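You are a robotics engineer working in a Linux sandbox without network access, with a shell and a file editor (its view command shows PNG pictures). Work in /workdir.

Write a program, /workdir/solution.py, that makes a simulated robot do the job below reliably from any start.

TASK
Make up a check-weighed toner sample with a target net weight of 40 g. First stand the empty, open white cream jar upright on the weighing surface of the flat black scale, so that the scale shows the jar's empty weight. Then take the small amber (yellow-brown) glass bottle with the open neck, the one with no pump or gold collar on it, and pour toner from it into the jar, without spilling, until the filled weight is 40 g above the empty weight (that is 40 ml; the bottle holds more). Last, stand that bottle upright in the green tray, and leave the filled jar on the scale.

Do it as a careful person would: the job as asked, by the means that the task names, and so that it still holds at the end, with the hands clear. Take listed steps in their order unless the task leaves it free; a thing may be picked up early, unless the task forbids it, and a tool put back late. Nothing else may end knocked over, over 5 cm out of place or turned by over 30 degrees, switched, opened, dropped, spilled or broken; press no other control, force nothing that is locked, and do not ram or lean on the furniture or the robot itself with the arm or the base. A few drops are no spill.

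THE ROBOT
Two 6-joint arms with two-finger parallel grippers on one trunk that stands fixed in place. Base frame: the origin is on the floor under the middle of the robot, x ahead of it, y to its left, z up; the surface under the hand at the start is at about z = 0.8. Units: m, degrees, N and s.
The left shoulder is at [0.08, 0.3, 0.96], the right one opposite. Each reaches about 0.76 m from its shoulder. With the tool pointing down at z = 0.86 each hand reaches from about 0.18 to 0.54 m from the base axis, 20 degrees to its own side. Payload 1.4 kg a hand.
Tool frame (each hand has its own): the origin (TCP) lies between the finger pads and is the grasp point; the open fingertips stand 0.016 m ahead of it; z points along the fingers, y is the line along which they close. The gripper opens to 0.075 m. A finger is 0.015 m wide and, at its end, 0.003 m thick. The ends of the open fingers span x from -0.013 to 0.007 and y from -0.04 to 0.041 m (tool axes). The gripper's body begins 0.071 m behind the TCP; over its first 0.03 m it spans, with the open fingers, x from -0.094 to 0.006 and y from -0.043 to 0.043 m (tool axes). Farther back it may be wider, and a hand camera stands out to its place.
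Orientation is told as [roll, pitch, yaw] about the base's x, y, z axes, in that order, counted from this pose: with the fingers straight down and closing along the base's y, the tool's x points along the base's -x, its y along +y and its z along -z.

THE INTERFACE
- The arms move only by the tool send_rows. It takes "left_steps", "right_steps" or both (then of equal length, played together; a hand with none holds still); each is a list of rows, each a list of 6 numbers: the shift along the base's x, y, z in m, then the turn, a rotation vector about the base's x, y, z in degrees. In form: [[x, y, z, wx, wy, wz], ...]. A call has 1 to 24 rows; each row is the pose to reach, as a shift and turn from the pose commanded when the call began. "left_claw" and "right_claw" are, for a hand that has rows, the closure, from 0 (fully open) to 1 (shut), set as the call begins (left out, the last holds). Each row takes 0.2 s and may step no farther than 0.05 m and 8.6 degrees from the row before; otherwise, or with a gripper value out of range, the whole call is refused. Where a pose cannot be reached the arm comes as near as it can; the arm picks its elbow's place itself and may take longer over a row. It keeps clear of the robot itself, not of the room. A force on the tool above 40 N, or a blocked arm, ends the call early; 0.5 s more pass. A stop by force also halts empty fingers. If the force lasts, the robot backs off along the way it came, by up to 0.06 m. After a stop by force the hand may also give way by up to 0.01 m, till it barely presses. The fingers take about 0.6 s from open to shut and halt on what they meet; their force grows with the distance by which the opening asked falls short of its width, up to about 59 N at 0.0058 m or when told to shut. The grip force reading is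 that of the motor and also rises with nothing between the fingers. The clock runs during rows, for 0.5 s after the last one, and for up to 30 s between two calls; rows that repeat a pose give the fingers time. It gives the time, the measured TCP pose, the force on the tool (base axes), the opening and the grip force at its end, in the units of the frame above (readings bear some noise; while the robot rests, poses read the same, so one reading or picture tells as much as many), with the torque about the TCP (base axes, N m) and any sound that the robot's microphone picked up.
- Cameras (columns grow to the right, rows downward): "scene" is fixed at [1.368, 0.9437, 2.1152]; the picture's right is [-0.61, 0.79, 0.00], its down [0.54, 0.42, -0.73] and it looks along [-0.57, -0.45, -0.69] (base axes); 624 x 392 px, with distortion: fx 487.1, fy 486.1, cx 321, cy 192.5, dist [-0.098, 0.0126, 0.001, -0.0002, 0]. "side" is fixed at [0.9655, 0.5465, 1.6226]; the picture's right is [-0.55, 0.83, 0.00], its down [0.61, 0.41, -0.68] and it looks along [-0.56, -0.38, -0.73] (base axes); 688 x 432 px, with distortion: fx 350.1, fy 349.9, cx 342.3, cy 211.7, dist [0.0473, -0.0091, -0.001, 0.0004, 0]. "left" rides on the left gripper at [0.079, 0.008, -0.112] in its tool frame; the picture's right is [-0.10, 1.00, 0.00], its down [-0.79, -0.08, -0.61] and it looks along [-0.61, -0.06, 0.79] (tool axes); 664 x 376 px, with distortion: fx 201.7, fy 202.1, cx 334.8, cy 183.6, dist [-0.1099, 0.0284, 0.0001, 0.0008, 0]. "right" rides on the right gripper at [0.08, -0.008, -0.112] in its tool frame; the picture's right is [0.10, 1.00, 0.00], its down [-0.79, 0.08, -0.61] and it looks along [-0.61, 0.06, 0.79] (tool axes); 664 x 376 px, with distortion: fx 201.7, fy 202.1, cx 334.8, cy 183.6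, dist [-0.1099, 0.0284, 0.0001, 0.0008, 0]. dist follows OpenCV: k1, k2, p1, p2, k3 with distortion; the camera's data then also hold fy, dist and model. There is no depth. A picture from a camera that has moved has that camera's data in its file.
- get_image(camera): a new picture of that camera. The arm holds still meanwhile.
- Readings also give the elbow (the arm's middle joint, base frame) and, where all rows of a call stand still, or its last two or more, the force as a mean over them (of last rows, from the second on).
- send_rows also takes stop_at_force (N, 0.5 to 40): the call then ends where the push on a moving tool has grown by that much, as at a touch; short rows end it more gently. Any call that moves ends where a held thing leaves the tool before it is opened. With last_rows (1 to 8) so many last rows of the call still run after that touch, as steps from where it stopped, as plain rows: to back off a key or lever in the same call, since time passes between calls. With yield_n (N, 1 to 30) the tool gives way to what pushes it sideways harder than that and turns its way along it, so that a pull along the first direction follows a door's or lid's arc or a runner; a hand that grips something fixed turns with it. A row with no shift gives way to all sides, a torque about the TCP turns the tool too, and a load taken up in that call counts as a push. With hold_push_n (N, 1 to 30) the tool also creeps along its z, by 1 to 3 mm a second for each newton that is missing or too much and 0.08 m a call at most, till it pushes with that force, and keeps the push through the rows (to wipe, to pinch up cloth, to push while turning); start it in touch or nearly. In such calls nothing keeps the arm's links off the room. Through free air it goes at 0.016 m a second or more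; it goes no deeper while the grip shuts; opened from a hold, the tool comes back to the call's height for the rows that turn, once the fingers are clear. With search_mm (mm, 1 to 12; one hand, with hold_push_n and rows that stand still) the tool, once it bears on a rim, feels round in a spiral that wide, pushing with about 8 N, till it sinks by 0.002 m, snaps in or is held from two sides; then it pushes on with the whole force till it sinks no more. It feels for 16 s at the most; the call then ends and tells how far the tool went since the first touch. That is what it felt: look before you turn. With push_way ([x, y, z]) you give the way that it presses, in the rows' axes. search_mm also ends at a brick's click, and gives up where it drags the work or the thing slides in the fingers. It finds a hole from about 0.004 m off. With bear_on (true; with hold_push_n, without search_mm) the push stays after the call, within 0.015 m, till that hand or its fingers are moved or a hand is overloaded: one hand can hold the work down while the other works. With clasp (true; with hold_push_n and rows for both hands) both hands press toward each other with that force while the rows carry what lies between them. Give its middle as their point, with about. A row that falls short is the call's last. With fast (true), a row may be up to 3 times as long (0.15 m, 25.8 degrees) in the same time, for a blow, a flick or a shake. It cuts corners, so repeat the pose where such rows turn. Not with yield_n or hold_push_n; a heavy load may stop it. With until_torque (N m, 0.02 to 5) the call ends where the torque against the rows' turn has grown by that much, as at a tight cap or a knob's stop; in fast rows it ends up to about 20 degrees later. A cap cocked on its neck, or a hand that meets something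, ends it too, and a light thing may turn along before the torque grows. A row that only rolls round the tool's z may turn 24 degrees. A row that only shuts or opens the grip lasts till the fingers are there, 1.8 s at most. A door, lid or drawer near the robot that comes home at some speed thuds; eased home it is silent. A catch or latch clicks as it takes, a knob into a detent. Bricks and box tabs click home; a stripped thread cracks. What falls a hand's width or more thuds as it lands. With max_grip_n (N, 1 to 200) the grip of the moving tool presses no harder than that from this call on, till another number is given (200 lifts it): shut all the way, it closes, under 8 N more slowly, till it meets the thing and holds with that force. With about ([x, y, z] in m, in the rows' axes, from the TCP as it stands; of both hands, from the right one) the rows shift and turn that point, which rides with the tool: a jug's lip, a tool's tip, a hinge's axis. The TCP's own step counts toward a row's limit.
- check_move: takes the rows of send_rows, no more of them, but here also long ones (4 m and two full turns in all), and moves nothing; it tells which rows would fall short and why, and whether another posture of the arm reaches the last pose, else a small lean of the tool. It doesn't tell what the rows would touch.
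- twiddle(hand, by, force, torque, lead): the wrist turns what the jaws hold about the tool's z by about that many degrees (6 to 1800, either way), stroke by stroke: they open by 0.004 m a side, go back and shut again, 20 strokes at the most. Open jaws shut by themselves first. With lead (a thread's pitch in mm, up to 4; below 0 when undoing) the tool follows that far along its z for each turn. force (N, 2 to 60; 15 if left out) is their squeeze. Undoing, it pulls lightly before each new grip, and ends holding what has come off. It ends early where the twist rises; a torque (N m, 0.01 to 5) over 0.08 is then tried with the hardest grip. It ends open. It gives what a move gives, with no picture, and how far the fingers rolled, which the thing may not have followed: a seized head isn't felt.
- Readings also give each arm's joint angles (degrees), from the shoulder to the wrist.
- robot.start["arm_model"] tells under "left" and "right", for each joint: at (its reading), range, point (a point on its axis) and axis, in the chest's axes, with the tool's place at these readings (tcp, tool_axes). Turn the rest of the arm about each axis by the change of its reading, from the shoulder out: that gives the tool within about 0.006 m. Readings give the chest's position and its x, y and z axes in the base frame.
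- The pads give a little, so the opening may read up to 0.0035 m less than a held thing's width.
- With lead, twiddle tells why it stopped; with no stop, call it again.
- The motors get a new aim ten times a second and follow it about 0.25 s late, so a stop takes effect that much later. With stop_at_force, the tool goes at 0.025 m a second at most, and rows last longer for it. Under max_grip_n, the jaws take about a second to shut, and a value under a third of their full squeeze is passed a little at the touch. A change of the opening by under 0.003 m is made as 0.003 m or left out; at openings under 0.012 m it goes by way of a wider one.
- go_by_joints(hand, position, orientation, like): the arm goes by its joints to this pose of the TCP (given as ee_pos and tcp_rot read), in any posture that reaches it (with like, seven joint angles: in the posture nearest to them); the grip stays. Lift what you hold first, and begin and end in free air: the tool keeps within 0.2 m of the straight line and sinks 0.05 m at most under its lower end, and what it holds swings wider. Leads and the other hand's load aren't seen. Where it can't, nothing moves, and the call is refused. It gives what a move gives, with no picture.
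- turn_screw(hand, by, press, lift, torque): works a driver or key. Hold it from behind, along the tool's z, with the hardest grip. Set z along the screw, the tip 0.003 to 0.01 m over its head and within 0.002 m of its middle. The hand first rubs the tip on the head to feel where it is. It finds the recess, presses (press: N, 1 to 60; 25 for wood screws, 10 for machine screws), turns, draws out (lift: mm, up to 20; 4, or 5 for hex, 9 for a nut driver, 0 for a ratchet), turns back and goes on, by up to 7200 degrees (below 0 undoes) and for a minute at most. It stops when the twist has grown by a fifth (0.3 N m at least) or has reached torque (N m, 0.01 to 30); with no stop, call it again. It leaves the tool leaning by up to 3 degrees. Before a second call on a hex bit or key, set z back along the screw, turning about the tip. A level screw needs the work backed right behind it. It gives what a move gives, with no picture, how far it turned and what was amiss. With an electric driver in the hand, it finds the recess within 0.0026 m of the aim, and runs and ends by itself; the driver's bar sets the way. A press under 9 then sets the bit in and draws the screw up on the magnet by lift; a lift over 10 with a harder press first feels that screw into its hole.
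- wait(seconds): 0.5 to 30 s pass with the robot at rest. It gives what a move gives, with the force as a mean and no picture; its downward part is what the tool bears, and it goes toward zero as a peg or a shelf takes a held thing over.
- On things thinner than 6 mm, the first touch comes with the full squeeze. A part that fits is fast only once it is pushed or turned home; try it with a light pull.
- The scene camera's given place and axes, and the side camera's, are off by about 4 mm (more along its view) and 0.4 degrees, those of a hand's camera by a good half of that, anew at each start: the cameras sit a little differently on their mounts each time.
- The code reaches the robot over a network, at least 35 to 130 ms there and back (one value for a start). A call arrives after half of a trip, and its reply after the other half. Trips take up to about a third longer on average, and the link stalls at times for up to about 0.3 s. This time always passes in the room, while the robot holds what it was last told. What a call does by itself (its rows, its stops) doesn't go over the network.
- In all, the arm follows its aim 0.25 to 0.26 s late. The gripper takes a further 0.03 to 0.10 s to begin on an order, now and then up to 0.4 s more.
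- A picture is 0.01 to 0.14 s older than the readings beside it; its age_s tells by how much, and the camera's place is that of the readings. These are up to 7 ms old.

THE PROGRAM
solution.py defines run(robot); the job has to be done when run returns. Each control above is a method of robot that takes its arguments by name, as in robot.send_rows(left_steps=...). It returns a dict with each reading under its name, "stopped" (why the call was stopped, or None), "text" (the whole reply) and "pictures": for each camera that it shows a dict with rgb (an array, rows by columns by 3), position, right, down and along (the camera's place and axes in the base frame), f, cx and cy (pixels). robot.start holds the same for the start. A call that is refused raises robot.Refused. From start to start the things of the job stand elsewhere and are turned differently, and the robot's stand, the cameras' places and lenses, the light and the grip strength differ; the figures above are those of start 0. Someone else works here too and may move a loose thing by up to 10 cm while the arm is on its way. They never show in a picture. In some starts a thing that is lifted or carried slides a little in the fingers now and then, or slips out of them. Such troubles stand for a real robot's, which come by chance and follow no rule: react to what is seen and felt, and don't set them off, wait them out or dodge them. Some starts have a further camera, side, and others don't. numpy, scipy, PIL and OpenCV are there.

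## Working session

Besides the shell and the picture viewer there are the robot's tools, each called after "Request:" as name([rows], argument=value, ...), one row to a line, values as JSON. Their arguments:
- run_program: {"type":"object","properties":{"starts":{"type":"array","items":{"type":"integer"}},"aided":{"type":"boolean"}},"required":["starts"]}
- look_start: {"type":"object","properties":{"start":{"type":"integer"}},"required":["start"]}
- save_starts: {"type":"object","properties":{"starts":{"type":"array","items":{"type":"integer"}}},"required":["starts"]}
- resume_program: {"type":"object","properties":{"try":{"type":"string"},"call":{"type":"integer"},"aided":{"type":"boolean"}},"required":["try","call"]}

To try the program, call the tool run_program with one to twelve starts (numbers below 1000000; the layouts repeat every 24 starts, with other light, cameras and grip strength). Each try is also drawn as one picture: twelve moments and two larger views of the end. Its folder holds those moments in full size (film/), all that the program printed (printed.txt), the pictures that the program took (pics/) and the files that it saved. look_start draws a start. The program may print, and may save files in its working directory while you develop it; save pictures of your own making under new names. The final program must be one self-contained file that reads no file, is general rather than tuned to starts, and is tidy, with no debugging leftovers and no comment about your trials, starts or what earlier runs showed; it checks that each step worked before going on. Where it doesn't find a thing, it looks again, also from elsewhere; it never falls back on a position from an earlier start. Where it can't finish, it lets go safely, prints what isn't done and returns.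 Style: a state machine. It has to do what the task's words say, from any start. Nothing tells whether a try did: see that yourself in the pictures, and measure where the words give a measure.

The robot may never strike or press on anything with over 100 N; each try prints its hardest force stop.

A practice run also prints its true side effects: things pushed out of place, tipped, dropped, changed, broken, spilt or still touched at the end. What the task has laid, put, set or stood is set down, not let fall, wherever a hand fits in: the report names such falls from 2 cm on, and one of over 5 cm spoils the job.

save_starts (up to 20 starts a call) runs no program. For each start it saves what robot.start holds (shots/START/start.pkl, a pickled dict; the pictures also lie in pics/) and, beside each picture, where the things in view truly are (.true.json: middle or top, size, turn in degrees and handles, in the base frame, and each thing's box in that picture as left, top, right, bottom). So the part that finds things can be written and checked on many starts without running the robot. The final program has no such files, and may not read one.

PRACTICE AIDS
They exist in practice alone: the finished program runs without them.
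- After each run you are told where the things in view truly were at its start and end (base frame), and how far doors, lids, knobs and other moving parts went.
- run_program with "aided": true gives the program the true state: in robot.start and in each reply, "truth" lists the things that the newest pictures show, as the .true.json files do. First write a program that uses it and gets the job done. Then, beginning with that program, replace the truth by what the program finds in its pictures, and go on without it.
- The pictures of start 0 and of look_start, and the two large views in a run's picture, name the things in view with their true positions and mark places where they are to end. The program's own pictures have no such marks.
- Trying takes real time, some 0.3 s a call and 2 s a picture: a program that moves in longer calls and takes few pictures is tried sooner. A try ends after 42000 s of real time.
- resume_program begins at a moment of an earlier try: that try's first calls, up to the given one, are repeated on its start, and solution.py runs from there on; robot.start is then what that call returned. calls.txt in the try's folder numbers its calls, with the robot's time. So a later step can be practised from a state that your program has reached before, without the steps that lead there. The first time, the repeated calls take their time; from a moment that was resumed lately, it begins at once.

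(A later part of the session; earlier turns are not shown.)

Request:
run_program(starts=[96,97,99,103,104,106,109,110,113,116,118,119])

```text
start 96: the program did not end by itself; ended at 177 s after 126 calls; force stops 0; side effects: open jar is still touched; picture: runs/022_start96/film.png
truly, at the start (base frame, m): cream jar middle [0.33, -0.179, 0.828], turned -165.0 degrees; check scale pan top [0.43, 0.145, 0.818], turned -95.0 degrees; perfume bottle middle [0.366, 0.388, 0.844], turned 100.0 degrees; green pass tray top [0.731, 0.15, 0.804], turned 70.0 degrees; check scale middle [0.412, 0.146, 0.809], turned -95.0 degrees; perfume bottle middle [0.559, -0.31, 0.848], turned 67.0 degrees; perfume bottle middle [0.547, -0.429, 0.848], turned 47.0 degrees; check scale tare button middle [0.321, 0.1, 0.819], slid to -0.0 (shut 0.0, open 0.002); bottle tray middle [0.593, -0.373, 0.817], turned -95.0 degrees; bottle collar middle [0.578, -0.166, 0.892], turned -125.0 degrees; crimped bottle middle [0.578, -0.166, 0.851], turned -125.0 degrees; perfume bottle middle [0.639, -0.317, 0.848], turned 172.0 degrees; perfume bottle middle [0.627, -0.437, 0.848], turned 110.0 degrees; jar lid middle [0.523, -0.577, 0.851], turned 55.0 degrees; collar tray middle [0.619, -0.104, 0.817], turned -95.0 degrees; cream jar middle [0.523, -0.577, 0.828], turned 55.0 degrees
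truly, at the end (base frame, m): cream jar middle [0.425, 0.144, 0.9], turned -127.0 degrees; check scale pan top [0.43, 0.145, 0.818], turned -95.0 degrees; perfume bottle middle [0.366, 0.388, 0.844], turned 100.0 degrees; green pass tray top [0.731, 0.15, 0.804], turned 70.0 degrees; check scale middle [0.412, 0.146, 0.809], turned -95.0 degrees; check scale tare button middle [0.321, 0.1, 0.819], slid to -0.0 (shut 0.0, open 0.002); bottle collar middle [0.59, -0.036, 0.892], turned -177.0 degrees; crimped bottle middle [0.59, -0.036, 0.851], turned -177.0 degrees; jar lid middle [0.523, -0.577, 0.851], turned 55.0 degrees; cream jar middle [0.523, -0.577, 0.828], turned 55.0 degrees; pass tray middle [0.731, 0.15, 0.817], turned 70.0 degrees; collar tray middle [0.619, -0.104, 0.817], turned -95.0 degrees; perfume bottle middle [0.547, -0.429, 0.848], turned 47.0 degrees; bottle collar middle [0.654, -0.108, 0.892], turned -19.0 degrees; crimped bottle middle [0.654, -0.108, 0.851], turned -19.0 degrees; bottle collar middle [0.578, -0.166, 0.892], turned -125.0 degrees
truly, parts that move: check scale tare button slides from 0 (shut) to 2 (open) mm: -0 at the start, -0 to -0 on the way, -0 at the end

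start 97: the program ran to its end; ended at 347 s after 311 calls; force stops 0; side effects: none; picture: runs/022_start97/film.png
truly, at the start (base frame, m): cream jar middle [0.393, -0.157, 0.828], turned 100.0 degrees; check scale pan top [0.465, -0.007, 0.818], turned -93.0 degrees; perfume bottle middle [0.546, 0.152, 0.844], turned -18.0 degrees; green pass tray top [0.726, 0.013, 0.804], turned 76.0 degrees; bottle collar middle [0.626, -0.311, 0.892], turned -123.0 degrees; crimped bottle middle [0.626, -0.311, 0.851], turned -123.0 degrees; check scale tare button middle [0.358, -0.056, 0.819], slid to -0.0 (shut 0.0, open 0.002); bottle collar middle [0.633, -0.181, 0.892], turned -175.0 degrees; crimped bottle middle [0.633, -0.181, 0.851], turned -175.0 degrees; perfume bottle middle [0.614, -0.455, 0.848], turned 70.0 degrees; collar tray middle [0.665, -0.248, 0.817], turned -93.0 degrees; bottle collar middle [0.7, -0.249, 0.892], turned -17.0 degrees; check scale middle [0.447, -0.006, 0.809], turned -93.0 degrees; crimped bottle middle [0.7, -0.249, 0.851], turned -17.0 degrees; perfume bottle middle [0.694, -0.459, 0.848], turned 174.0 degrees; wiping cloth middle [0.727, 0.27, 0.801], its own corners [[0.778, 0.368, 0.801], [0.777, 0.367, 0.803], [0.763, 0.17, 0.803], [0.766, 0.169, 0.801]], 54% lying open
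truly, at the end (base frame, m): cream jar middle [0.471, -0.005, 0.846], turned 88.0 degrees; check scale pan top [0.465, -0.007, 0.818], turned -93.0 degrees; perfume bottle middle [0.712, 0.08, 0.848], turned -20.0 degrees; green pass tray top [0.726, 0.013, 0.804], turned 76.0 degrees; perfume bottle middle [0.607, -0.575, 0.848], turned 50.0 degrees; perfume bottle middle [0.614, -0.455, 0.848], turned 70.0 degrees; jar lid middle [0.589, -0.724, 0.851], turned 58.0 degrees; cream jar middle [0.589, -0.724, 0.828], turned 58.0 degrees; bottle collar middle [0.626, -0.311, 0.892], turned -123.0 degrees; bottle tray middle [0.65, -0.517, 0.817], turned -93.0 degrees; crimped bottle middle [0.626, -0.311, 0.851], turned -123.0 degrees; perfume bottle middle [0.687, -0.579, 0.848], turned 113.0 degrees; perfume bottle middle [0.694, -0.459, 0.848], turned 174.0 degrees
truly, parts that move: check scale tare button slides from 0 (shut) to 2 (open) mm: -0 at the start, -0 to -0 on the way, -0 at the end
pick_jar: the jar is not seen where it was
The empty jar weighs 40 g.
Done: the jar on the scale holds 41 g, and the bottle stands in the tray.

start 99: the program ran to its end; ended at 313 s after 273 calls; force stops 0; side effects: none; picture: runs/022_start99/film.png
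truly, at the start (base frame, m): cream jar middle [0.373, -0.13, 0.828], turned 21.0 degrees; check scale pan top [0.501, 0.095, 0.818], turned -92.0 degrees; perfume bottle middle [0.424, 0.402, 0.844], turned -110.0 degrees; green pass tray top [0.764, 0.112, 0.804], turned 6.0 degrees; check scale middle [0.483, 0.095, 0.809], turned -92.0 degrees; check scale tare button middle [0.395, 0.043, 0.819], slid to -0.0 (shut 0.0, open 0.002); perfume bottle middle [0.659, -0.351, 0.848], turned 71.0 degrees; bottle collar middle [0.669, -0.206, 0.892], turned -121.0 degrees; crimped bottle middle [0.669, -0.206, 0.851], turned -121.0 degrees; perfume bottle middle [0.655, -0.471, 0.848], turned 51.0 degrees; bottle tray middle [0.697, -0.412, 0.817], turned -92.0 degrees; perfume bottle middle [0.739, -0.353, 0.848], turned 176.0 degrees; collar tray middle [0.706, -0.142, 0.817], turned -92.0 degrees; bottle collar middle [0.673, -0.076, 0.892], turned -174.0 degrees; crimped bottle middle [0.673, -0.076, 0.851], turned -174.0 degrees; wiping cloth middle [0.757, 0.377, 0.801], its own corners [[0.805, 0.476, 0.801], [0.804, 0.475, 0.803], [0.795, 0.278, 0.803], [0.797, 0.276, 0.801]], 54% lying open
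truly, at the end (base frame, m): cream jar middle [0.502, 0.086, 0.846], turned 52.0 degrees; check scale pan top [0.501, 0.095, 0.818], turned -92.0 degrees; perfume bottle middle [0.718, 0.139, 0.848], turned -173.0 degrees; green pass tray top [0.764, 0.112, 0.804], turned 6.0 degrees; jar lid middle [0.641, -0.62, 0.851], turned 59.0 degrees; perfume bottle middle [0.655, -0.471, 0.848], turned 51.0 degrees; cream jar middle [0.641, -0.62, 0.828], turned 59.0 degrees; perfume bottle middle [0.659, -0.351, 0.848], turned 71.0 degrees
truly, parts that move: check scale tare button slides from 0 (shut) to 2 (open) mm: -0 at the start, -0 to -0 on the way, -0 at the end
The empty jar weighs 40 g.
Done: the jar on the scale holds 41 g, and the bottle stands in the tray.

start 103: the program ran to its end; ended at 428 s after 313 calls; force stops 0; side effects: none; picture: runs/022_start103/film.png
truly, at the start (base frame, m): cream jar middle [0.322, -0.204, 0.828], turned -7.0 degrees; check scale pan top [0.413, -0.055, 0.818], turned -95.0 degrees; perfume bottle middle [0.514, 0.089, 0.844], turned -149.0 degrees; green pass tray top [0.655, -0.04, 0.804], turned 92.0 degrees; bottle collar middle [0.565, -0.364, 0.892], turned -124.0 degrees; crimped bottle middle [0.565, -0.364, 0.851], turned -124.0 degrees; bottle collar middle [0.575, -0.235, 0.892], turned -177.0 degrees; crimped bottle middle [0.575, -0.235, 0.851], turned -177.0 degrees; collar tray middle [0.605, -0.302, 0.817], turned -95.0 degrees; check scale tare button middle [0.305, -0.102, 0.819], slid to -0.0 (shut 0.0, open 0.002); bottle collar middle [0.64, -0.305, 0.892], turned -19.0 degrees; crimped bottle middle [0.64, -0.305, 0.851], turned -19.0 degrees; perfume bottle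 middle [0.548, -0.508, 0.848], turned 68.0 degrees; check scale middle [0.395, -0.054, 0.809], turned -95.0 degrees; wiping cloth middle [0.683, 0.213, 0.801], its own corners [[0.737, 0.309, 0.801], [0.736, 0.309, 0.803], [0.716, 0.112, 0.803], [0.718, 0.111, 0.801]], 54% lying open; perfume bottle middle [0.627, -0.515, 0.848], turned 173.0 degrees
truly, at the end (base frame, m): cream jar middle [0.414, -0.055, 0.846], turned 5.0 degrees; check scale pan top [0.413, -0.055, 0.818], turned -95.0 degrees; perfume bottle middle [0.664, -0.052, 0.848], turned -123.0 degrees; green pass tray top [0.655, -0.04, 0.804], turned 92.0 degrees; perfume bottle middle [0.548, -0.508, 0.848], turned 68.0 degrees; perfume bottle middle [0.538, -0.628, 0.848], turned 48.0 degrees; bottle collar middle [0.565, -0.364, 0.892], turned -124.0 degrees; bottle tray middle [0.583, -0.571, 0.817], turned -95.0 degrees; crimped bottle middle [0.565, -0.364, 0.851], turned -124.0 degrees; jar lid middle [0.515, -0.776, 0.851], turned 56.0 degrees; perfume bottle middle [0.627, -0.515, 0.848], turned 173.0 degrees; perfume bottle middle [0.617, -0.634, 0.848], turned 111.0 degrees; cream jar middle [0.515, -0.776, 0.828], turned 56.0 degrees; bottle collar middle [0.575, -0.235, 0.892], turned -177.0 degrees; bottle collar middle [0.64, -0.305, 0.892], turned -19.0 degrees; collar tray middle [0.605, -0.302, 0.817], turned -95.0 degrees
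truly, parts that move: check scale tare button slides from 0 (shut) to 2 (open) mm: -0 at the start, -0 to -0 on the way, -0 at the end
The empty jar weighs 40 g.
pick_bottle: the bottle is not seen where it was
Done: the jar on the scale holds 41 g, and the bottle stands in the tray.

start 104: the program ran to its end; ended at 355 s after 296 calls; force stops 0; side effects: none; picture: runs/022_start104/film.png
truly, at the start (base frame, m): cream jar middle [0.293, -0.174, 0.828], turned -34.0 degrees; check scale pan top [0.393, -0.03, 0.818], turned -93.0 degrees; perfume bottle middle [0.35, 0.255, 0.844], turned 90.0 degrees; green pass tray top [0.655, 0.007, 0.804], turned -20.0 degrees; bottle collar middle [0.552, -0.335, 0.892], turned -123.0 degrees; crimped bottle middle [0.552, -0.335, 0.851], turned -123.0 degrees; bottle collar middle [0.56, -0.205, 0.892], turned -175.0 degrees; crimped bottle middle [0.56, -0.205, 0.851], turned -175.0 degrees; collar tray middle [0.591, -0.272, 0.817], turned -93.0 degrees; perfume bottle middle [0.539, -0.479, 0.848], turned 69.0 degrees; bottle collar middle [0.626, -0.274, 0.892], turned -17.0 degrees; crimped bottle middle [0.626, -0.274, 0.851], turned -17.0 degrees; check scale tare button middle [0.286, -0.079, 0.819], slid to -0.0 (shut 0.0, open 0.002); wiping cloth middle [0.656, 0.245, 0.801], its own corners [[0.708, 0.343, 0.801], [0.706, 0.342, 0.803], [0.692, 0.145, 0.803], [0.694, 0.144, 0.801]], 54% lying open; check scale middle [0.375, -0.029, 0.809], turned -93.0 degrees; perfume bottle middle [0.618, -0.484, 0.848], turned 174.0 degrees
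truly, at the end (base frame, m): cream jar middle [0.397, -0.033, 0.846], turned -15.0 degrees; check scale pan top [0.393, -0.03, 0.818], turned -93.0 degrees; perfume bottle middle [0.638, 0.001, 0.848], turned 62.0 degrees; green pass tray top [0.655, 0.007, 0.804], turned -20.0 degrees; perfume bottle middle [0.539, -0.479, 0.848], turned 69.0 degrees; perfume bottle middle [0.532, -0.599, 0.848], turned 50.0 degrees; bottle collar middle [0.552, -0.335, 0.892], turned -123.0 degrees; bottle tray middle [0.575, -0.542, 0.817], turned -93.0 degrees; jar lid middle [0.513, -0.748, 0.851], turned 57.0 degrees; crimped bottle middle [0.552, -0.335, 0.851], turned -123.0 degrees; perfume bottle middle [0.618, -0.484, 0.848], turned 174.0 degrees; perfume bottle middle [0.611, -0.604, 0.848], turned 113.0 degrees; cream jar middle [0.513, -0.748, 0.828], turned 57.0 degrees; bottle collar middle [0.56, -0.205, 0.892], turned -175.0 degrees; bottle collar middle [0.626, -0.274, 0.892], turned -17.0 degrees; collar tray middle [0.591, -0.272, 0.817], turned -93.0 degrees
truly, parts that move: check scale tare button slides from 0 (shut) to 2 (open) mm: -0 at the start, -0 to -0 on the way, -0 at the end
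The empty jar weighs 40 g.
Done: the jar on the scale holds 40 g, and the bottle stands in the tray.

start 106: the program ran to its end; ended at 362 s after 280 calls; force stops 0; side effects: none; picture: runs/022_start106/film.png
truly, at the start (base frame, m): cream jar middle [0.354, -0.274, 0.828], turned 149.0 degrees; check scale pan top [0.395, -0.083, 0.818], turned -90.0 degrees; perfume bottle middle [0.51, 0.161, 0.844], turned 25.0 degrees; green pass tray top [0.686, -0.065, 0.804], turned 179.0 degrees; bottle collar middle [0.571, -0.248, 0.892], turned -172.0 degrees; crimped bottle middle [0.571, -0.248, 0.851], turned -172.0 degrees; bottle collar middle [0.571, -0.378, 0.892], turned -120.0 degrees; crimped bottle middle [0.571, -0.378, 0.851], turned -120.0 degrees; check scale tare button middle [0.291, -0.138, 0.819], slid to -0.0 (shut 0.0, open 0.002); collar tray middle [0.606, -0.314, 0.817], turned -90.0 degrees; check scale middle [0.377, -0.083, 0.809], turned -90.0 degrees; bottle collar middle [0.641, -0.314, 0.892], turned -14.0 degrees; crimped bottle middle [0.641, -0.314, 0.851], turned -14.0 degrees; wiping cloth middle [0.642, 0.207, 0.801], its own corners [[0.688, 0.307, 0.801], [0.687, 0.306, 0.803], [0.684, 0.109, 0.803], [0.686, 0.107, 0.801]], 54% lying open; perfume bottle middle [0.566, -0.523, 0.848], turned 72.0 degrees; perfume bottle middle [0.646, -0.524, 0.848], turned 177.0 degrees
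truly, at the end (base frame, m): cream jar middle [0.403, -0.083, 0.846], turned 146.0 degrees; check scale pan top [0.395, -0.083, 0.818], turned -90.0 degrees; perfume bottle middle [0.679, -0.061, 0.848], turned -10.0 degrees; green pass tray top [0.686, -0.065, 0.804], turned 179.0 degrees; perfume bottle middle [0.566, -0.523, 0.848], turned 72.0 degrees; bottle collar middle [0.571, -0.378, 0.892], turned -120.0 degrees; perfume bottle middle [0.565, -0.643, 0.848], turned 53.0 degrees; crimped bottle middle [0.571, -0.378, 0.851], turned -120.0 degrees; bottle tray middle [0.606, -0.584, 0.817], turned -90.0 degrees; perfume bottle middle [0.646, -0.524, 0.848], turned 177.0 degrees; bottle collar middle [0.571, -0.248, 0.892], turned -172.0 degrees; perfume bottle middle [0.645, -0.644, 0.848], turned 116.0 degrees; jar lid middle [0.555, -0.793, 0.851], turned 61.0 degrees; bottle collar middle [0.641, -0.314, 0.892], turned -14.0 degrees; crimped bottle middle [0.571, -0.248, 0.851], turned -172.0 degrees; collar tray middle [0.606, -0.314, 0.817], turned -90.0 degrees
truly, parts that move: check scale tare button slides from 0 (shut) to 2 (open) mm: -0 at the start, -0 to -0 on the way, -0 at the end
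The empty jar weighs 40 g.
Done: the jar on the scale holds 40 g, and the bottle stands in the tray.

start 109: the program ran to its end; ended at 1444 s after 890 calls; force stops 0; side effects: used bottle tipped; spilled 34 ml or g; something was spilt; picture: runs/022_start109/film.png
truly, at the start (base frame, m): cream jar middle [0.351, -0.227, 0.828], turned 142.0 degrees; check scale pan top [0.43, 0.034, 0.818], turned -85.0 degrees; perfume bottle middle [0.336, 0.263, 0.844], turned -121.0 degrees; green pass tray top [0.696, 0.096, 0.804], turned 32.0 degrees; bottle collar middle [0.633, -0.243, 0.892], turned -114.0 degrees; crimped bottle middle [0.633, -0.243, 0.851], turned -114.0 degrees; perfume bottle middle [0.641, -0.388, 0.848], turned 78.0 degrees; wiping cloth middle [0.649, 0.346, 0.801], its own corners [[0.685, 0.45, 0.801], [0.684, 0.449, 0.803], [0.699, 0.252, 0.803], [0.702, 0.251, 0.801]], 54% lying open; check scale middle [0.412, 0.033, 0.809], turned -85.0 degrees; check scale tare button middle [0.331, -0.03, 0.819], slid to -0.0 (shut 0.0, open 0.002); bottle collar middle [0.621, -0.114, 0.892], turned -167.0 degrees; crimped bottle middle [0.621, -0.114, 0.851], turned -167.0 degrees; collar tray middle [0.662, -0.175, 0.817], turned -85.0 degrees; bottle collar middle [0.697, -0.172, 0.892], turned -9.0 degrees; crimped bottle middle [0.697, -0.172, 0.851], turned -9.0 degrees; perfume bottle middle [0.653, -0.507, 0.848], turned 58.0 degrees
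truly, at the end (base frame, m): cream jar middle [0.435, 0.04, 0.846], turned 175.0 degrees; check scale pan top [0.43, 0.034, 0.818], turned -85.0 degrees; perfume bottle middle [0.316, 0.231, 0.821], turned -50.0 degrees; green pass tray top [0.696, 0.096, 0.804], turned 32.0 degrees; perfume bottle middle [0.653, -0.507, 0.848], turned 58.0 degrees; perfume bottle middle [0.641, -0.388, 0.848], turned 78.0 degrees; jar lid middle [0.656, -0.658, 0.851], turned 66.0 degrees; cream jar middle [0.656, -0.658, 0.828], turned 66.0 degrees; bottle tray middle [0.687, -0.444, 0.817], turned -85.0 degrees; bottle collar middle [0.633, -0.243, 0.892], turned -114.0 degrees; wiping cloth middle [0.649, 0.346, 0.801], its own corners [[0.685, 0.45, 0.801], [0.684, 0.449, 0.803], [0.699, 0.252, 0.803], [0.702, 0.251, 0.801]], 54% lying open
truly, parts that move: check scale tare button slides from 0 (shut) to 2 (open) mm: -0 at the start, -0 to -0 on the way, -0 at the end
The empty jar weighs 40 g.
pour: the bottle slipped out of the right hand
find_things: the bottle was not found
find_things: the bottle was not found
find_things: the bottle was not found
find_things: the bottle was not found
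find_things: the bottle was not found
find_things: the bottle was not found
Not done: pouring 40 g (the jar holds 0 g); standing the bottle in the tray

start 110: the program did not end by itself; ended at 150 s after 114 calls; force stops 0; side effects: none; picture: runs/022_start110/film.png
truly, at the start (base frame, m): cream jar middle [0.481, -0.262, 0.828], turned 162.0 degrees; check scale pan top [0.506, 0.076, 0.818], turned -93.0 degrees; perfume bottle middle [0.577, 0.315, 0.844], turned 143.0 degrees; green pass tray top [0.725, 0.11, 0.804], turned 97.0 degrees; check scale middle [0.488, 0.077, 0.809], turned -93.0 degrees; perfume bottle middle [0.652, -0.374, 0.848], turned 69.0 degrees; bottle collar middle [0.666, -0.229, 0.892], turned -123.0 degrees; crimped bottle middle [0.666, -0.229, 0.851], turned -123.0 degrees; check scale tare button middle [0.399, 0.027, 0.819], slid to -0.0 (shut 0.0, open 0.002); perfume bottle middle [0.645, -0.493, 0.848], turned 50.0 degrees; bottle tray middle [0.689, -0.436, 0.817], turned -93.0 degrees; bottle collar middle [0.673, -0.099, 0.892], turned -175.0 degrees; collar tray middle [0.704, -0.166, 0.817], turned -93.0 degrees; crimped bottle middle [0.673, -0.099, 0.851], turned -175.0 degrees; perfume bottle middle [0.732, -0.378, 0.848], turned 174.0 degrees; bottle collar middle [0.739, -0.168, 0.892], turned -17.0 degrees
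truly, at the end (base frame, m): cream jar middle [0.469, -0.265, 0.828], turned 136.0 degrees; check scale pan top [0.506, 0.076, 0.818], turned -93.0 degrees; perfume bottle middle [0.577, 0.315, 0.844], turned 143.0 degrees; green pass tray top [0.725, 0.11, 0.804], turned 97.0 degrees; jar lid middle [0.627, -0.643, 0.851], turned 57.0 degrees; perfume bottle middle [0.645, -0.493, 0.848], turned 50.0 degrees; cream jar middle [0.627, -0.643, 0.828], turned 57.0 degrees; perfume bottle middle [0.652, -0.374, 0.848], turned 69.0 degrees
truly, parts that move: check scale tare button slides from 0 (shut) to 2 (open) mm: -0 at the start, -0 to -0 on the way, -0 at the end
pick_jar: the jar slipped out of the right hand

start 113: the program ran to its end; ended at 328 s after 278 calls; force stops 0; side effects: none; picture: runs/022_start113/film.png
truly, at the start (base frame, m): cream jar middle [0.301, -0.113, 0.828], turned 91.0 degrees; check scale pan top [0.367, 0.022, 0.818], turned -90.0 degrees; perfume bottle middle [0.283, 0.149, 0.844], turned -117.0 degrees; green pass tray top [0.638, 0.045, 0.804], turned 96.0 degrees; bottle collar middle [0.545, -0.272, 0.892], turned -119.0 degrees; crimped bottle middle [0.545, -0.272, 0.851], turned -119.0 degrees; perfume bottle middle [0.541, -0.417, 0.848], turned 73.0 degrees; bottle collar middle [0.545, -0.142, 0.892], turned -172.0 degrees; collar tray middle [0.58, -0.207, 0.817], turned -90.0 degrees; crimped bottle middle [0.545, -0.142, 0.851], turned -172.0 degrees; wiping cloth middle [0.613, 0.313, 0.801], its own corners [[0.659, 0.413, 0.801], [0.658, 0.413, 0.803], [0.655, 0.215, 0.803], [0.657, 0.214, 0.801]], 54% lying open; bottle collar middle [0.615, -0.207, 0.892], turned -14.0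 degrees; crimped bottle middle [0.615, -0.207, 0.851], turned -14.0 degrees; perfume bottle middle [0.621, -0.417, 0.848], turned 178.0 degrees; bottle tray middle [0.581, -0.477, 0.817], turned -90.0 degrees; perfume bottle middle [0.541, -0.537, 0.848], turned 53.0 degrees
truly, at the end (base frame, m): cream jar middle [0.373, 0.016, 0.846], turned 121.0 degrees; check scale pan top [0.367, 0.022, 0.818], turned -90.0 degrees; perfume bottle middle [0.627, 0.016, 0.848], turned -151.0 degrees; green pass tray top [0.638, 0.045, 0.804], turned 96.0 degrees; perfume bottle middle [0.541, -0.537, 0.848], turned 53.0 degrees; perfume bottle middle [0.541, -0.417, 0.848], turned 73.0 degrees; jar lid middle [0.531, -0.687, 0.851], turned 61.0 degrees; cream jar middle [0.531, -0.687, 0.828], turned 61.0 degrees; bottle tray middle [0.581, -0.477, 0.817], turned -90.0 degrees; perfume bottle middle [0.621, -0.537, 0.848], turned 116.0 degrees; bottle collar middle [0.545, -0.272, 0.892], turned -119.0 degrees; perfume bottle middle [0.621, -0.417, 0.848], turned 178.0 degrees; crimped bottle middle [0.545, -0.272, 0.851], turned -119.0 degrees; wiping cloth middle [0.613, 0.313, 0.801], its own corners [[0.659, 0.413, 0.801], [0.658, 0.413, 0.803], [0.655, 0.215, 0.803], [0.657, 0.214, 0.801]], 54% lying open
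truly, parts that move: check scale tare button slides from 0 (shut) to 2 (open) mm: -0 at the start, -0 to -0 on the way, -0 at the end
The empty jar weighs 40 g.
Done: the jar on the scale holds 40 g, and the bottle stands in the tray.

start 116: the program ran to its end; ended at 403 s after 355 calls; force stops 0; side effects: none; picture: runs/022_start116/film.png
truly, at the start (base frame, m): cream jar middle [0.35, -0.131, 0.828], turned -112.0 degrees; check scale pan top [0.404, 0.071, 0.818], turned -83.0 degrees; perfume bottle middle [0.332, 0.308, 0.844], turned 149.0 degrees; green pass tray top [0.68, 0.113, 0.804], turned 9.0 degrees; perfume bottle middle [0.625, -0.346, 0.848], turned 79.0 degrees; bottle collar middle [0.614, -0.201, 0.892], turned -113.0 degrees; check scale middle [0.386, 0.069, 0.809], turned -83.0 degrees; crimped bottle middle [0.614, -0.201, 0.851], turned -113.0 degrees; wiping cloth middle [0.616, 0.388, 0.801], its own corners [[0.65, 0.493, 0.801], [0.649, 0.492, 0.803], [0.669, 0.296, 0.803], [0.671, 0.294, 0.801]], 54% lying open; perfume bottle middle [0.639, -0.465, 0.848], turned 60.0 degrees; bottle tray middle [0.672, -0.401, 0.817], turned -83.0 degrees; bottle collar middle [0.599, -0.072, 0.892], turned -165.0 degrees; collar tray middle [0.641, -0.133, 0.817], turned -83.0 degrees; crimped bottle middle [0.599, -0.072, 0.851], turned -165.0 degrees; perfume bottle middle [0.705, -0.337, 0.848], turned -176.0 degrees; check scale tare button middle [0.307, 0.005, 0.819], slid to -0.0 (shut 0.0, open 0.002)
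truly, at the end (base frame, m): cream jar middle [0.409, 0.068, 0.846], turned -88.0 degrees; check scale pan top [0.404, 0.071, 0.818], turned -83.0 degrees; perfume bottle middle [0.671, 0.097, 0.848], turned -148.0 degrees; green pass tray top [0.68, 0.113, 0.804], turned 9.0 degrees; perfume bottle middle [0.639, -0.465, 0.848], turned 60.0 degrees; jar lid middle [0.646, -0.615, 0.851], turned 67.0 degrees; wiping cloth middle [0.616, 0.388, 0.801], its own corners [[0.65, 0.493, 0.801], [0.649, 0.492, 0.803], [0.669, 0.296, 0.803], [0.671, 0.294, 0.801]], 54% lying open; perfume bottle middle [0.625, -0.346, 0.848], turned 79.0 degrees; cream jar middle [0.646, -0.615, 0.828], turned 67.0 degrees; bottle tray middle [0.672, -0.401, 0.817], turned -83.0 degrees
truly, parts that move: check scale tare button slides from 0 (shut) to 2 (open) mm: -0 at the start, -0 to -0 on the way, -0 at the end
The empty jar weighs 40 g.
pour: the bottle has slid in the right hand
pick_bottle: the bottle has slid in the left hand
Done: the jar on the scale holds 40 g, and the bottle stands in the tray.

start 118: the program ran to its end; ended at 347 s after 295 calls; force stops 0; side effects: none; picture: runs/022_start118/film.png
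truly, at the start (base frame, m): cream jar middle [0.435, -0.253, 0.828], turned 136.0 degrees; check scale pan top [0.479, -0.008, 0.818], turned -94.0 degrees; perfume bottle middle [0.349, 0.286, 0.845], turned 167.0 degrees; green pass tray top [0.73, -0.04, 0.804], turned 176.0 degrees; bottle collar middle [0.636, -0.314, 0.892], turned -123.0 degrees; crimped bottle middle [0.636, -0.314, 0.851], turned -123.0 degrees; check scale tare button middle [0.371, -0.056, 0.819], slid to -0.0 (shut 0.0, open 0.002); bottle collar middle [0.644, -0.184, 0.892], turned -176.0 degrees; perfume bottle middle [0.621, -0.458, 0.848], turned 69.0 degrees; crimped bottle middle [0.644, -0.184, 0.851], turned -176.0 degrees; collar tray middle [0.675, -0.251, 0.817], turned -94.0 degrees; check scale middle [0.461, -0.007, 0.809], turned -94.0 degrees; bottle collar middle [0.71, -0.254, 0.892], turned -18.0 degrees; crimped bottle middle [0.71, -0.254, 0.851], turned -18.0 degrees; perfume bottle middle [0.701, -0.464, 0.848], turned 174.0 degrees; bottle tray middle [0.657, -0.521, 0.817], turned -94.0 degrees
truly, at the end (base frame, m): cream jar middle [0.485, -0.004, 0.846], turned 166.0 degrees; check scale pan top [0.479, -0.008, 0.818], turned -94.0 degrees; perfume bottle middle [0.688, -0.04, 0.848], turned 135.0 degrees; green pass tray top [0.73, -0.04, 0.804], turned 176.0 degrees; perfume bottle middle [0.613, -0.578, 0.848], turned 49.0 degrees; perfume bottle middle [0.621, -0.458, 0.848], turned 69.0 degrees; jar lid middle [0.593, -0.727, 0.851], turned 57.0 degrees; cream jar middle [0.593, -0.727, 0.828], turned 57.0 degrees; bottle collar middle [0.636, -0.314, 0.892], turned -123.0 degrees; bottle tray middle [0.657, -0.521, 0.817], turned -94.0 degrees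; crimped bottle middle [0.636, -0.314, 0.851], turned -123.0 degrees; perfume bottle middle [0.693, -0.583, 0.848], turned 112.0 degrees; perfume bottle middle [0.701, -0.464, 0.848], turned 174.0 degrees
truly, parts that move: check scale tare button slides from 0 (shut) to 2 (open) mm: -0 at the start, -0 to -0 on the way, -0 at the end; air rinser power switch turns from 0 (shut) to 90 (open) degrees: 90 at the start, 90 to 90 on the way, 90 at the end
The empty jar weighs 40 g.
Done: the jar on the scale holds 41 g, and the bottle stands in the tray.

start 119: the program ran to its end; ended at 407 s after 354 calls; force stops 0; side effects: none; picture: runs/022_start119/film.png
truly, at the start (base frame, m): cream jar middle [0.419, -0.219, 0.828], turned -30.0 degrees; check scale pan top [0.457, 0.139, 0.818], turned -86.0 degrees; perfume bottle middle [0.511, 0.385, 0.844], turned -113.0 degrees; green pass tray top [0.75, 0.207, 0.804], turned 93.0 degrees; check scale middle [0.439, 0.138, 0.809], turned -86.0 degrees; check scale tare button middle [0.357, 0.077, 0.819], slid to -0.0 (shut 0.0, open 0.002); perfume bottle middle [0.658, -0.288, 0.848], turned 76.0 degrees; perfume bottle middle [0.666, -0.408, 0.848], turned 57.0 degrees; bottle collar middle [0.653, -0.143, 0.892], turned -116.0 degrees; crimped bottle middle [0.653, -0.143, 0.851], turned -116.0 degrees; bottle tray middle [0.702, -0.346, 0.817], turned -86.0 degrees; wiping cloth middle [0.684, 0.445, 0.801], its own corners [[0.723, 0.548, 0.801], [0.721, 0.548, 0.803], [0.732, 0.35, 0.803], [0.734, 0.349, 0.801]], 54% lying open; perfume bottle middle [0.738, -0.283, 0.848], turned -179.0 degrees; perfume bottle middle [0.746, -0.403, 0.848], turned 120.0 degrees; jar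 lid middle [0.666, -0.558, 0.851], turned 65.0 degrees; pass tray middle [0.75, 0.207, 0.817], turned 93.0 degrees
truly, at the end (base frame, m): cream jar middle [0.463, 0.142, 0.846], turned 6.0 degrees; check scale pan top [0.457, 0.139, 0.818], turned -86.0 degrees; perfume bottle middle [0.742, 0.207, 0.848], turned -152.0 degrees; green pass tray top [0.75, 0.207, 0.804], turned 93.0 degrees; jar lid middle [0.666, -0.558, 0.851], turned 65.0 degrees; cream jar middle [0.666, -0.558, 0.828], turned 65.0 degrees; perfume bottle middle [0.666, -0.408, 0.848], turned 57.0 degrees; wiping cloth middle [0.684, 0.445, 0.801], its own corners [[0.723, 0.548, 0.801], [0.721, 0.548, 0.803], [0.732, 0.35, 0.803], [0.734, 0.349, 0.801]], 54% lying open
truly, parts that move: check scale tare button slides from 0 (shut) to 2 (open) mm: -0 at the start, -0 to -0 on the way, -0 at the end
The empty jar weighs 40 g.
pick_bottle: the bottle is not seen where it was
pour: the bottle slipped out of the left hand
Done: the jar on the scale holds 40 g, and the bottle stands in the tray.
```

```bash
cd /workdir; for s in 96 110; do echo == $s; ls -la runs/022_start$s | head -20; cat runs/022_start$s/printed.txt; tail -8 runs/022_start$s/log.txt | cut -c1-200; tail -3 runs/022_start$s/calls.txt | cut -c1-200; done; free -m; cat /sys/fs/cgroup/memory.max /sys/fs/cgroup/memory.events /sys/fs/cgroup/memory.peak 2>/dev/null; dmesg 2>/dev/null | tail -5; df -h /workdir /tmp; grep -h END runs/022_start*/log.txt
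```

```text
== 96
total 15692
drwxr-xr-x  4 agent agent     4096 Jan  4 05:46 .
drwxr-xr-x 71 agent agent     4096 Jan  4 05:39 ..
-rw-r--r--  1 agent agent     2618 Jan  1  1970 calls.txt
-rw-r--r--  1 agent agent   204875 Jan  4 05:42 clutter29.pkl
drwxr-xr-x  2 agent agent     4096 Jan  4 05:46 film
-rw-r--r--  1 agent agent  1668047 Jan  1  1970 film.png
-rw-r--r--  1 agent agent 14053062 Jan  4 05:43 kept0.pkl
-rw-r--r--  1 agent agent    10813 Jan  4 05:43 log.txt
drwxr-xr-x  2 agent agent     4096 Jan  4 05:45 pics
-rw-r--r--  1 agent agent        0 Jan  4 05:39 printed.txt
-rw-r--r--  1 agent agent    94970 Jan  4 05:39 solution.py
   l t=168.2 n=2 p=[ 0.3356 -0.1836  0.8335] miss=[-1.3  2.  -2.   0.6  0.4 -0. ] lead=[ 3. -1. -3.] gap=0.065 
  plan rise left 0.0 (20, 24, 72) [60. 50. 64. 37. 88. -0.]
   l t=171.8 n=9 p=[ 0.3343 -0.18    0.8816] miss=[ 0.1 -1.7  4.8 -1.3 -0.7 -0. ] lead=[ 3. -1. 10.] gap=0.065 
  slide [-4.  0. -1.]
STATE place_jar 171.8
  plan put left 0.26 (59, 10, 86) [ 22.  14. 109.  28.  88.  -0.]
  carry [ 0.334 -0.182  0.859] [ 0.385 -0.013  0.866] [0.432 0.144 0.873] 0.873 0
   l t=176.9 n=19 p=[0.4307 0.1437 0.9012] miss=[ 0.9  0.5 -0.9 -0.4 -0.6 -0. ] lead=[0. 0. 5.] gap=0.065 
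124 177.1 s get_image
125 177.2 s get_image
126 177.4 s get_image
== 110
total 14980
drwxr-xr-x  4 agent agent     4096 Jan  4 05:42 .
drwxr-xr-x 71 agent agent     4096 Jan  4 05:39 ..
-rw-r--r--  1 agent agent     2344 Jan  1  1970 calls.txt
-rw-r--r--  1 agent agent   204875 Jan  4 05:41 clutter29.pkl
drwxr-xr-x  2 agent agent     4096 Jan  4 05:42 film
-rw-r--r--  1 agent agent  1645378 Jan  1  1970 film.png
-rw-r--r--  1 agent agent 13341638 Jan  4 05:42 kept0.pkl
-rw-r--r--  1 agent agent    10049 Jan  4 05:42 log.txt
drwxr-xr-x  2 agent agent     4096 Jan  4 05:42 pics
-rw-r--r--  1 agent agent       48 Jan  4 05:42 printed.txt
-rw-r--r--  1 agent agent    94970 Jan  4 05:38 solution.py
pick_jar: the jar slipped out of the right hand
   r t=143.5 n=9 p=[ 0.4816 -0.2633  0.8778] miss=[-2.  -0.5  0.7  0.4 -0.2  0.3] lead=[ 5.  1. 10.] gap=0.0251 stopped in row 8 (right hand): the held thing left the tool; the commanded pose is now t
TROUBLE the jar slipped out of the right hand
STATE recover 143.5
   r t=144.9 n=2 p=[ 0.4818 -0.264   0.8781] miss=[-0.2  0.6 -0.2 -0.1  0.1 -0.1] lead=[0. 0. 0.] gap=0.0746 
  plan rise right 0.7 (59, 88, -4) [  6.  12. 116.  13.  91.  -0.]
   r t=147.0 n=7 p=[ 0.481  -0.2641  0.9407] miss=[ 0.7  0.8 -2.9 -0.  -0.7 -0.1] lead=[ 0.  0. 10.] gap=0.0746 
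   r t=150.1 n=12 p=[ 0.3001 -0.5231  1.0221] miss=[-0.2 -0.2 -2.2 -0.1 -0.2  0.2] lead=[0. 0. 5.] gap=0.0746 
STATE find_things 150.1
112 150.1 s send_rows
113 150.2 s get_image
114 150.2 s get_image
               total        used        free      shared  buff/cache   available
Mem:            3984         343        3511          13         360        3641
Swap:              0           0           0
Filesystem      Size  Used Avail Use% Mounted on
/dev/vda        252G  7.2G   75G   9% /
/dev/vda        252G  7.2G   75G   9% /
END real 1971 cpu 46 pics 105
END real 1957 cpu 36 pics 99
END real 1766 cpu 38 pics 98
END real 2984 cpu 86 pics 208
END real 1698 cpu 37 pics 102
END real 2122 cpu 44 pics 116
END real 1985 cpu 38 pics 107
END real 1991 cpu 49 pics 122
END real 1996 cpu 41 pics 112
END real 1870 cpu 36 pics 102
```

```bash
cd /workdir/dev && grep -B12 -A14 'TROUBLE the bottle slipped' ../runs/022_start109/log.txt | grep -v -E 'tint|plan view' | cut -c1-230; echo; grep -B7 -A18 'TROUBLE the bottle slipped' ../runs/022_start119/log.txt | grep -v -E 'tint|plan view' | cut -c1-230; ls ../runs/022_start109/film; for r in ../runs/01[4-7]_* ../runs/02[12]_*; do grep -H 'left the tool' $r/log.txt | cut -c9-200; done
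```

```text
  refit bottle 0.57 1.0 [ 0.9 -0.1  0.   5.3 -0.2]
  off centre [-0.0011 -0.0006  0.0002]
   r t=237.4 n=2 p=[0.3356 0.2638 0.8388] miss=[-0.4  0.2  0.3  0.2 -0.1 -0.2] lead=[ 1.  0. -5.] gap=0.0422 
  plan rise right 0.0 (36, 27, 109) [66. 48. 78. -6. 93. -2.]
   r t=241.0 n=9 p=[0.3323 0.2554 0.8758] miss=[ 2.4  7.7 19.2  3.8 -1.6 -0.3] lead=[ 1.  0. 10.] gap=0.0422 
  slide [ 2.  0. -1.]
STATE pour 241.0
  plan pour [296.   0.  10.   0.] right 0.04 (14, 7, 87) [44. 48. 51. 68. 91. 99.]
  plan beside right 1.33 (13, 28, 127) [ 65.  56.  50.  61. 146.  76.]
  carry [0.336 0.265 0.861] [0.366 0.187 0.857] [0.395 0.114 0.853] 0.861 0
   r t=243.6 n=22 p=[0.3455 0.2394 0.8901] miss=[  46.8 -124.2  -13.1    3.5    2.8  -69.7] lead=[0. 0. 5.] gap=0.0 stopped in row 5 (right hand): the held thing left the tool; the commanded pose is now the measured one
TROUBLE the bottle slipped out of the right hand
STATE recover 243.6
   r t=245.0 n=2 p=[0.3452 0.2397 0.8904] miss=[ 0.3 -0.3 -0.4 -0.1  0.  -0.1] lead=[0. 0. 0.] gap=0.0751 
  plan rise right 1.1 (31, 77, -12) [ 67.  42.  75.   5. 103.   5.]
   r t=247.0 n=6 p=[0.3462 0.2388 0.9417] miss=[-0.8  0.4  1.7  0.7 -0.3 -0.1] lead=[ 0.  0. 10.] gap=0.0751 
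   r t=252.6 n=24 p=[ 0.4444 -0.4272  0.9962] miss=[-143.4  -89.9   12.2    7.3    7.3  -22.4] lead=[0. 0. 5.] gap=0.0751 
   r t=254.4 n=6 p=[ 0.308  -0.5117  1.0165] miss=[-2.4  0.4 -4.7  0.4  0.  -0.2] lead=[0. 0. 5.] gap=0.0751 
STATE find_things 254.4
  guess bottle [0.345 0.245 0.8  ] 0.59
   l t=258.2 n=12 p=[0.3017 0.2667 0.9703] miss=[-0.9 -1.4 -0.5 -0.6 -0.7 -0.2] lead=[0. 0. 5.] gap=0.0751 
  recognise bottle 0.09 [-15.  10.   0.]
   l t=261.8 n=12 p=[0.2959 0.5314 1.0228] miss=[ 0.4  2.6  0.9  0.7 -0.5  0.8] lead=[0. 0. 5.] gap=0.0751 
   r t=267.4 n=24 p=[0.3579 0.1374 0.9731] miss=[-50.   47.7 -12.7   1.2  -1.2   7.1] lead=[0. 0. 5.] gap=0.0751 

   l t=247.0 n=9 p=[0.5091 0.3883 0.8828] miss=[ 4.1 -0.5  6.   0.4 -2.5  0.1] lead=[ 3.  2. 10.] gap=0.0426 
  slide [0. 0. 1.]
STATE pour 247.0
  plan pour [264.   0.  10.   0.] left 0.1 (9, 7, 85) [ 24.  30.  83.  58.  95. -70.]
  plan beside left 1.36 (36, 28, 122) [ -4.  24. 106.  26.  38. -66.]
  carry [0.512 0.387 0.855] [0.498 0.304 0.854] [0.486 0.226 0.853] 0.855 0
   l t=249.7 n=24 p=[0.514  0.3696 0.8924] miss=[ -22.8 -145.8  -10.1    2.4    0.3  -98. ] lead=[0. 0. 5.] gap=0.0 stopped in row 5 (left hand): the held thing left the tool; the commanded pose is now the measured one
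TROUBLE the bottle slipped out of the left hand
STATE recover 249.7
   l t=251.1 n=2 p=[0.514  0.37   0.8924] miss=[-0.  -0.4  0.  -0.   0.1 -0. ] lead=[0. 0. 0.] gap=0.075 
  plan rise left 1.26 (52, 93, -12) [ -2.  11. 123.  -8. 112.  12.]
   l t=253.0 n=6 p=[0.5122 0.3703 0.9482] miss=[ 1.7 -0.7 -1.4 -0.  -0.7 -0.1] lead=[ 0.  0. 10.] gap=0.075 
   l t=255.9 n=11 p=[0.3044 0.5151 1.0195] miss=[ 0.3 -0.1 -2.6 -0.6 -0.1 -0.1] lead=[0. 0. 5.] gap=0.075 
STATE find_things 255.9
  guess bottle [0.49 0.35 0.8 ] 0.9
   l t=259.0 n=9 p=[0.4409 0.3444 0.9741] miss=[ 1.2 -2.  -4.   0.4 -0.4 -0.3] lead=[0. 0. 5.] gap=0.075 
  recognise bottle 0.44 [-5.  0.  0.]
  refit bottle 0.56 1.0 [ 5.1  5.7 -0.1  0.5 -0.7]
   l t=263.1 n=15 p=[0.46   0.3078 0.9757] miss=[ 2.  -0.2 -6.7  0.1  0.1  0.3] lead=[0. 0. 5.] gap=0.075 
  recognise bottle 0.5 [ 0. 20.  0.]
  refit bottle 0.57 1.0 [  1.  -13.4   0.   -0.8  -0.6]
  FOUND bottle 60 [0.4905 0.3562 0.8   ] -180
00_0s.png
01_50s.png
02_94s.png
03_139s.png
04_223s.png
05_343s.png
06_544s.png
07_658s.png
08_817s.png
09_1001s.png
10_1235s.png
11_1444s.png
014_start33/log.txt:   r t=131.4 n=9 p=[ 0.3038 -0.1175  0.8815] miss=[ 3.4  1.   9.6  0.8 -0.8  0. ] lead=[-2.  1. 10.] gap=0.0288 stopped in row 7 (right hand): the held thing left the tool;
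015_start24/log.txt:   l t=235.5 n=9 p=[0.3641 0.3896 0.9033] miss=[ 2.7  0.2  2.2  0.2 -0.5  0.3] lead=[-2.  0. 10.] gap=0.0 stopped in row 8 (left hand): the held thing left the tool; the co
015_start25/log.txt:   l t=169.5 n=10 p=[ 0.3887 -0.1463  0.8832] miss=[-3.1  0.3 10.5 -0.9 -0.4  0.3] lead=[ 4.  0. 10.] gap=0.033 stopped in row 9 (left hand): the held thing left the tool; 
016_start51/log.txt:   l t=148.4 n=15 p=[ 0.4729 -0.001   0.9008] miss=[36.4 96.5  4.8 -0.5 -0.9 11.5] lead=[0. 0. 5.] gap=0.0252 stopped in row 10 (left hand): the held thing left the tool; t
016_start51/log.txt:   l t=192.5 n=9 p=[0.5068 0.0917 0.9048] miss=[-0.4  2.1  1.7 -0.3 -0.4  0.4] lead=[0. 0. 5.] gap=0.0288 stopped in row 9 (left hand): the held thing left the tool; the co
016_start51/log.txt:   l t=254.1 n=24 p=[0.5101 0.2912 0.9773] miss=[ -26.9 -251.2  -63.6  -26.8   38.2   13.8] lead=[0. 0. 5.] gap=0.0 stopped in row 10 (left hand): the held thing left the t
016_start55/log.txt:   l t=170.2 n=11 p=[ 0.3603 -0.1506  0.9036] miss=[61.7 90.7 16.4  1.1  0.9 11.5] lead=[0. 0. 5.] gap=0.0337 stopped in row 5 (left hand): the held thing left the tool; th
016_start57/log.txt:   l t=142.9 n=9 p=[ 0.3106 -0.1198  0.8908] miss=[-0.1  1.   2.8 -0.6 -0.6  0.3] lead=[ 3. -3. 10.] gap=0.0434 stopped in row 9 (left hand): the held thing left the tool; 
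017_start59/log.txt:   l t=226.3 n=24 p=[0.474  0.2266 0.8971] miss=[   1.4 -163.3   -9.3   -0.1   -1.2  -60.3] lead=[0. 0. 5.] gap=0.0 stopped in row 9 (left hand): the held thing left the to
017_start59/log.txt:   r t=268.8 n=9 p=[0.4699 0.2426 0.8888] miss=[ 1.7  0.2  4.   1.2 -0.7 -0.3] lead=[-2. -0. 10.] gap=0.0164 stopped in row 9 (right hand): the held thing left the tool; th
017_start59/log.txt:   r t=325.5 n=9 p=[0.453  0.2225 0.8886] miss=[ 1.2  2.3  4.2  1.5 -1.4  0. ] lead=[ 1. -3. 10.] gap=0.0 stopped in row 9 (right hand): the held thing left the tool; the c
017_start70/log.txt:   r t=226.3 n=9 p=[0.3529 0.2959 0.8883] miss=[ 0.2  1.8  6.   1.9 -0.9  0. ] lead=[-0. -0. 10.] gap=0.0162 stopped in row 9 (right hand): the held thing left the tool; th
017_start70/log.txt:   r t=271.1 n=9 p=[0.3526 0.2924 0.8933] miss=[-0.5 -0.3  1.5  1.1 -0.6  0.1] lead=[-1.  0. 10.] gap=0.0 stopped in row 9 (right hand): the held thing left the tool; the c
021_start59/log.txt:   l t=203.1 n=24 p=[0.4745 0.2448 0.8982] miss=[  -0.1 -187.3   -8.8    0.    -1.2  -67.2] lead=[0. 0. 5.] gap=0.0 stopped in row 7 (left hand): the held thing left the to
022_start109/log.txt:   r t=243.6 n=22 p=[0.3455 0.2394 0.8901] miss=[  46.8 -124.2  -13.1    3.5    2.8  -69.7] lead=[0. 0. 5.] gap=0.0 stopped in row 5 (right hand): the held thing left the 
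022_start110/log.txt:   r t=143.5 n=9 p=[ 0.4816 -0.2633  0.8778] miss=[-2.  -0.5  0.7  0.4 -0.2  0.3] lead=[ 5.  1. 10.] gap=0.0251 stopped in row 8 (right hand): the held thing left the tool
022_start119/log.txt:   l t=249.7 n=24 p=[0.514  0.3696 0.8924] miss=[ -22.8 -145.8  -10.1    2.4    0.3  -98. ] lead=[0. 0. 5.] gap=0.0 stopped in row 5 (left hand): the held thing left the t
```

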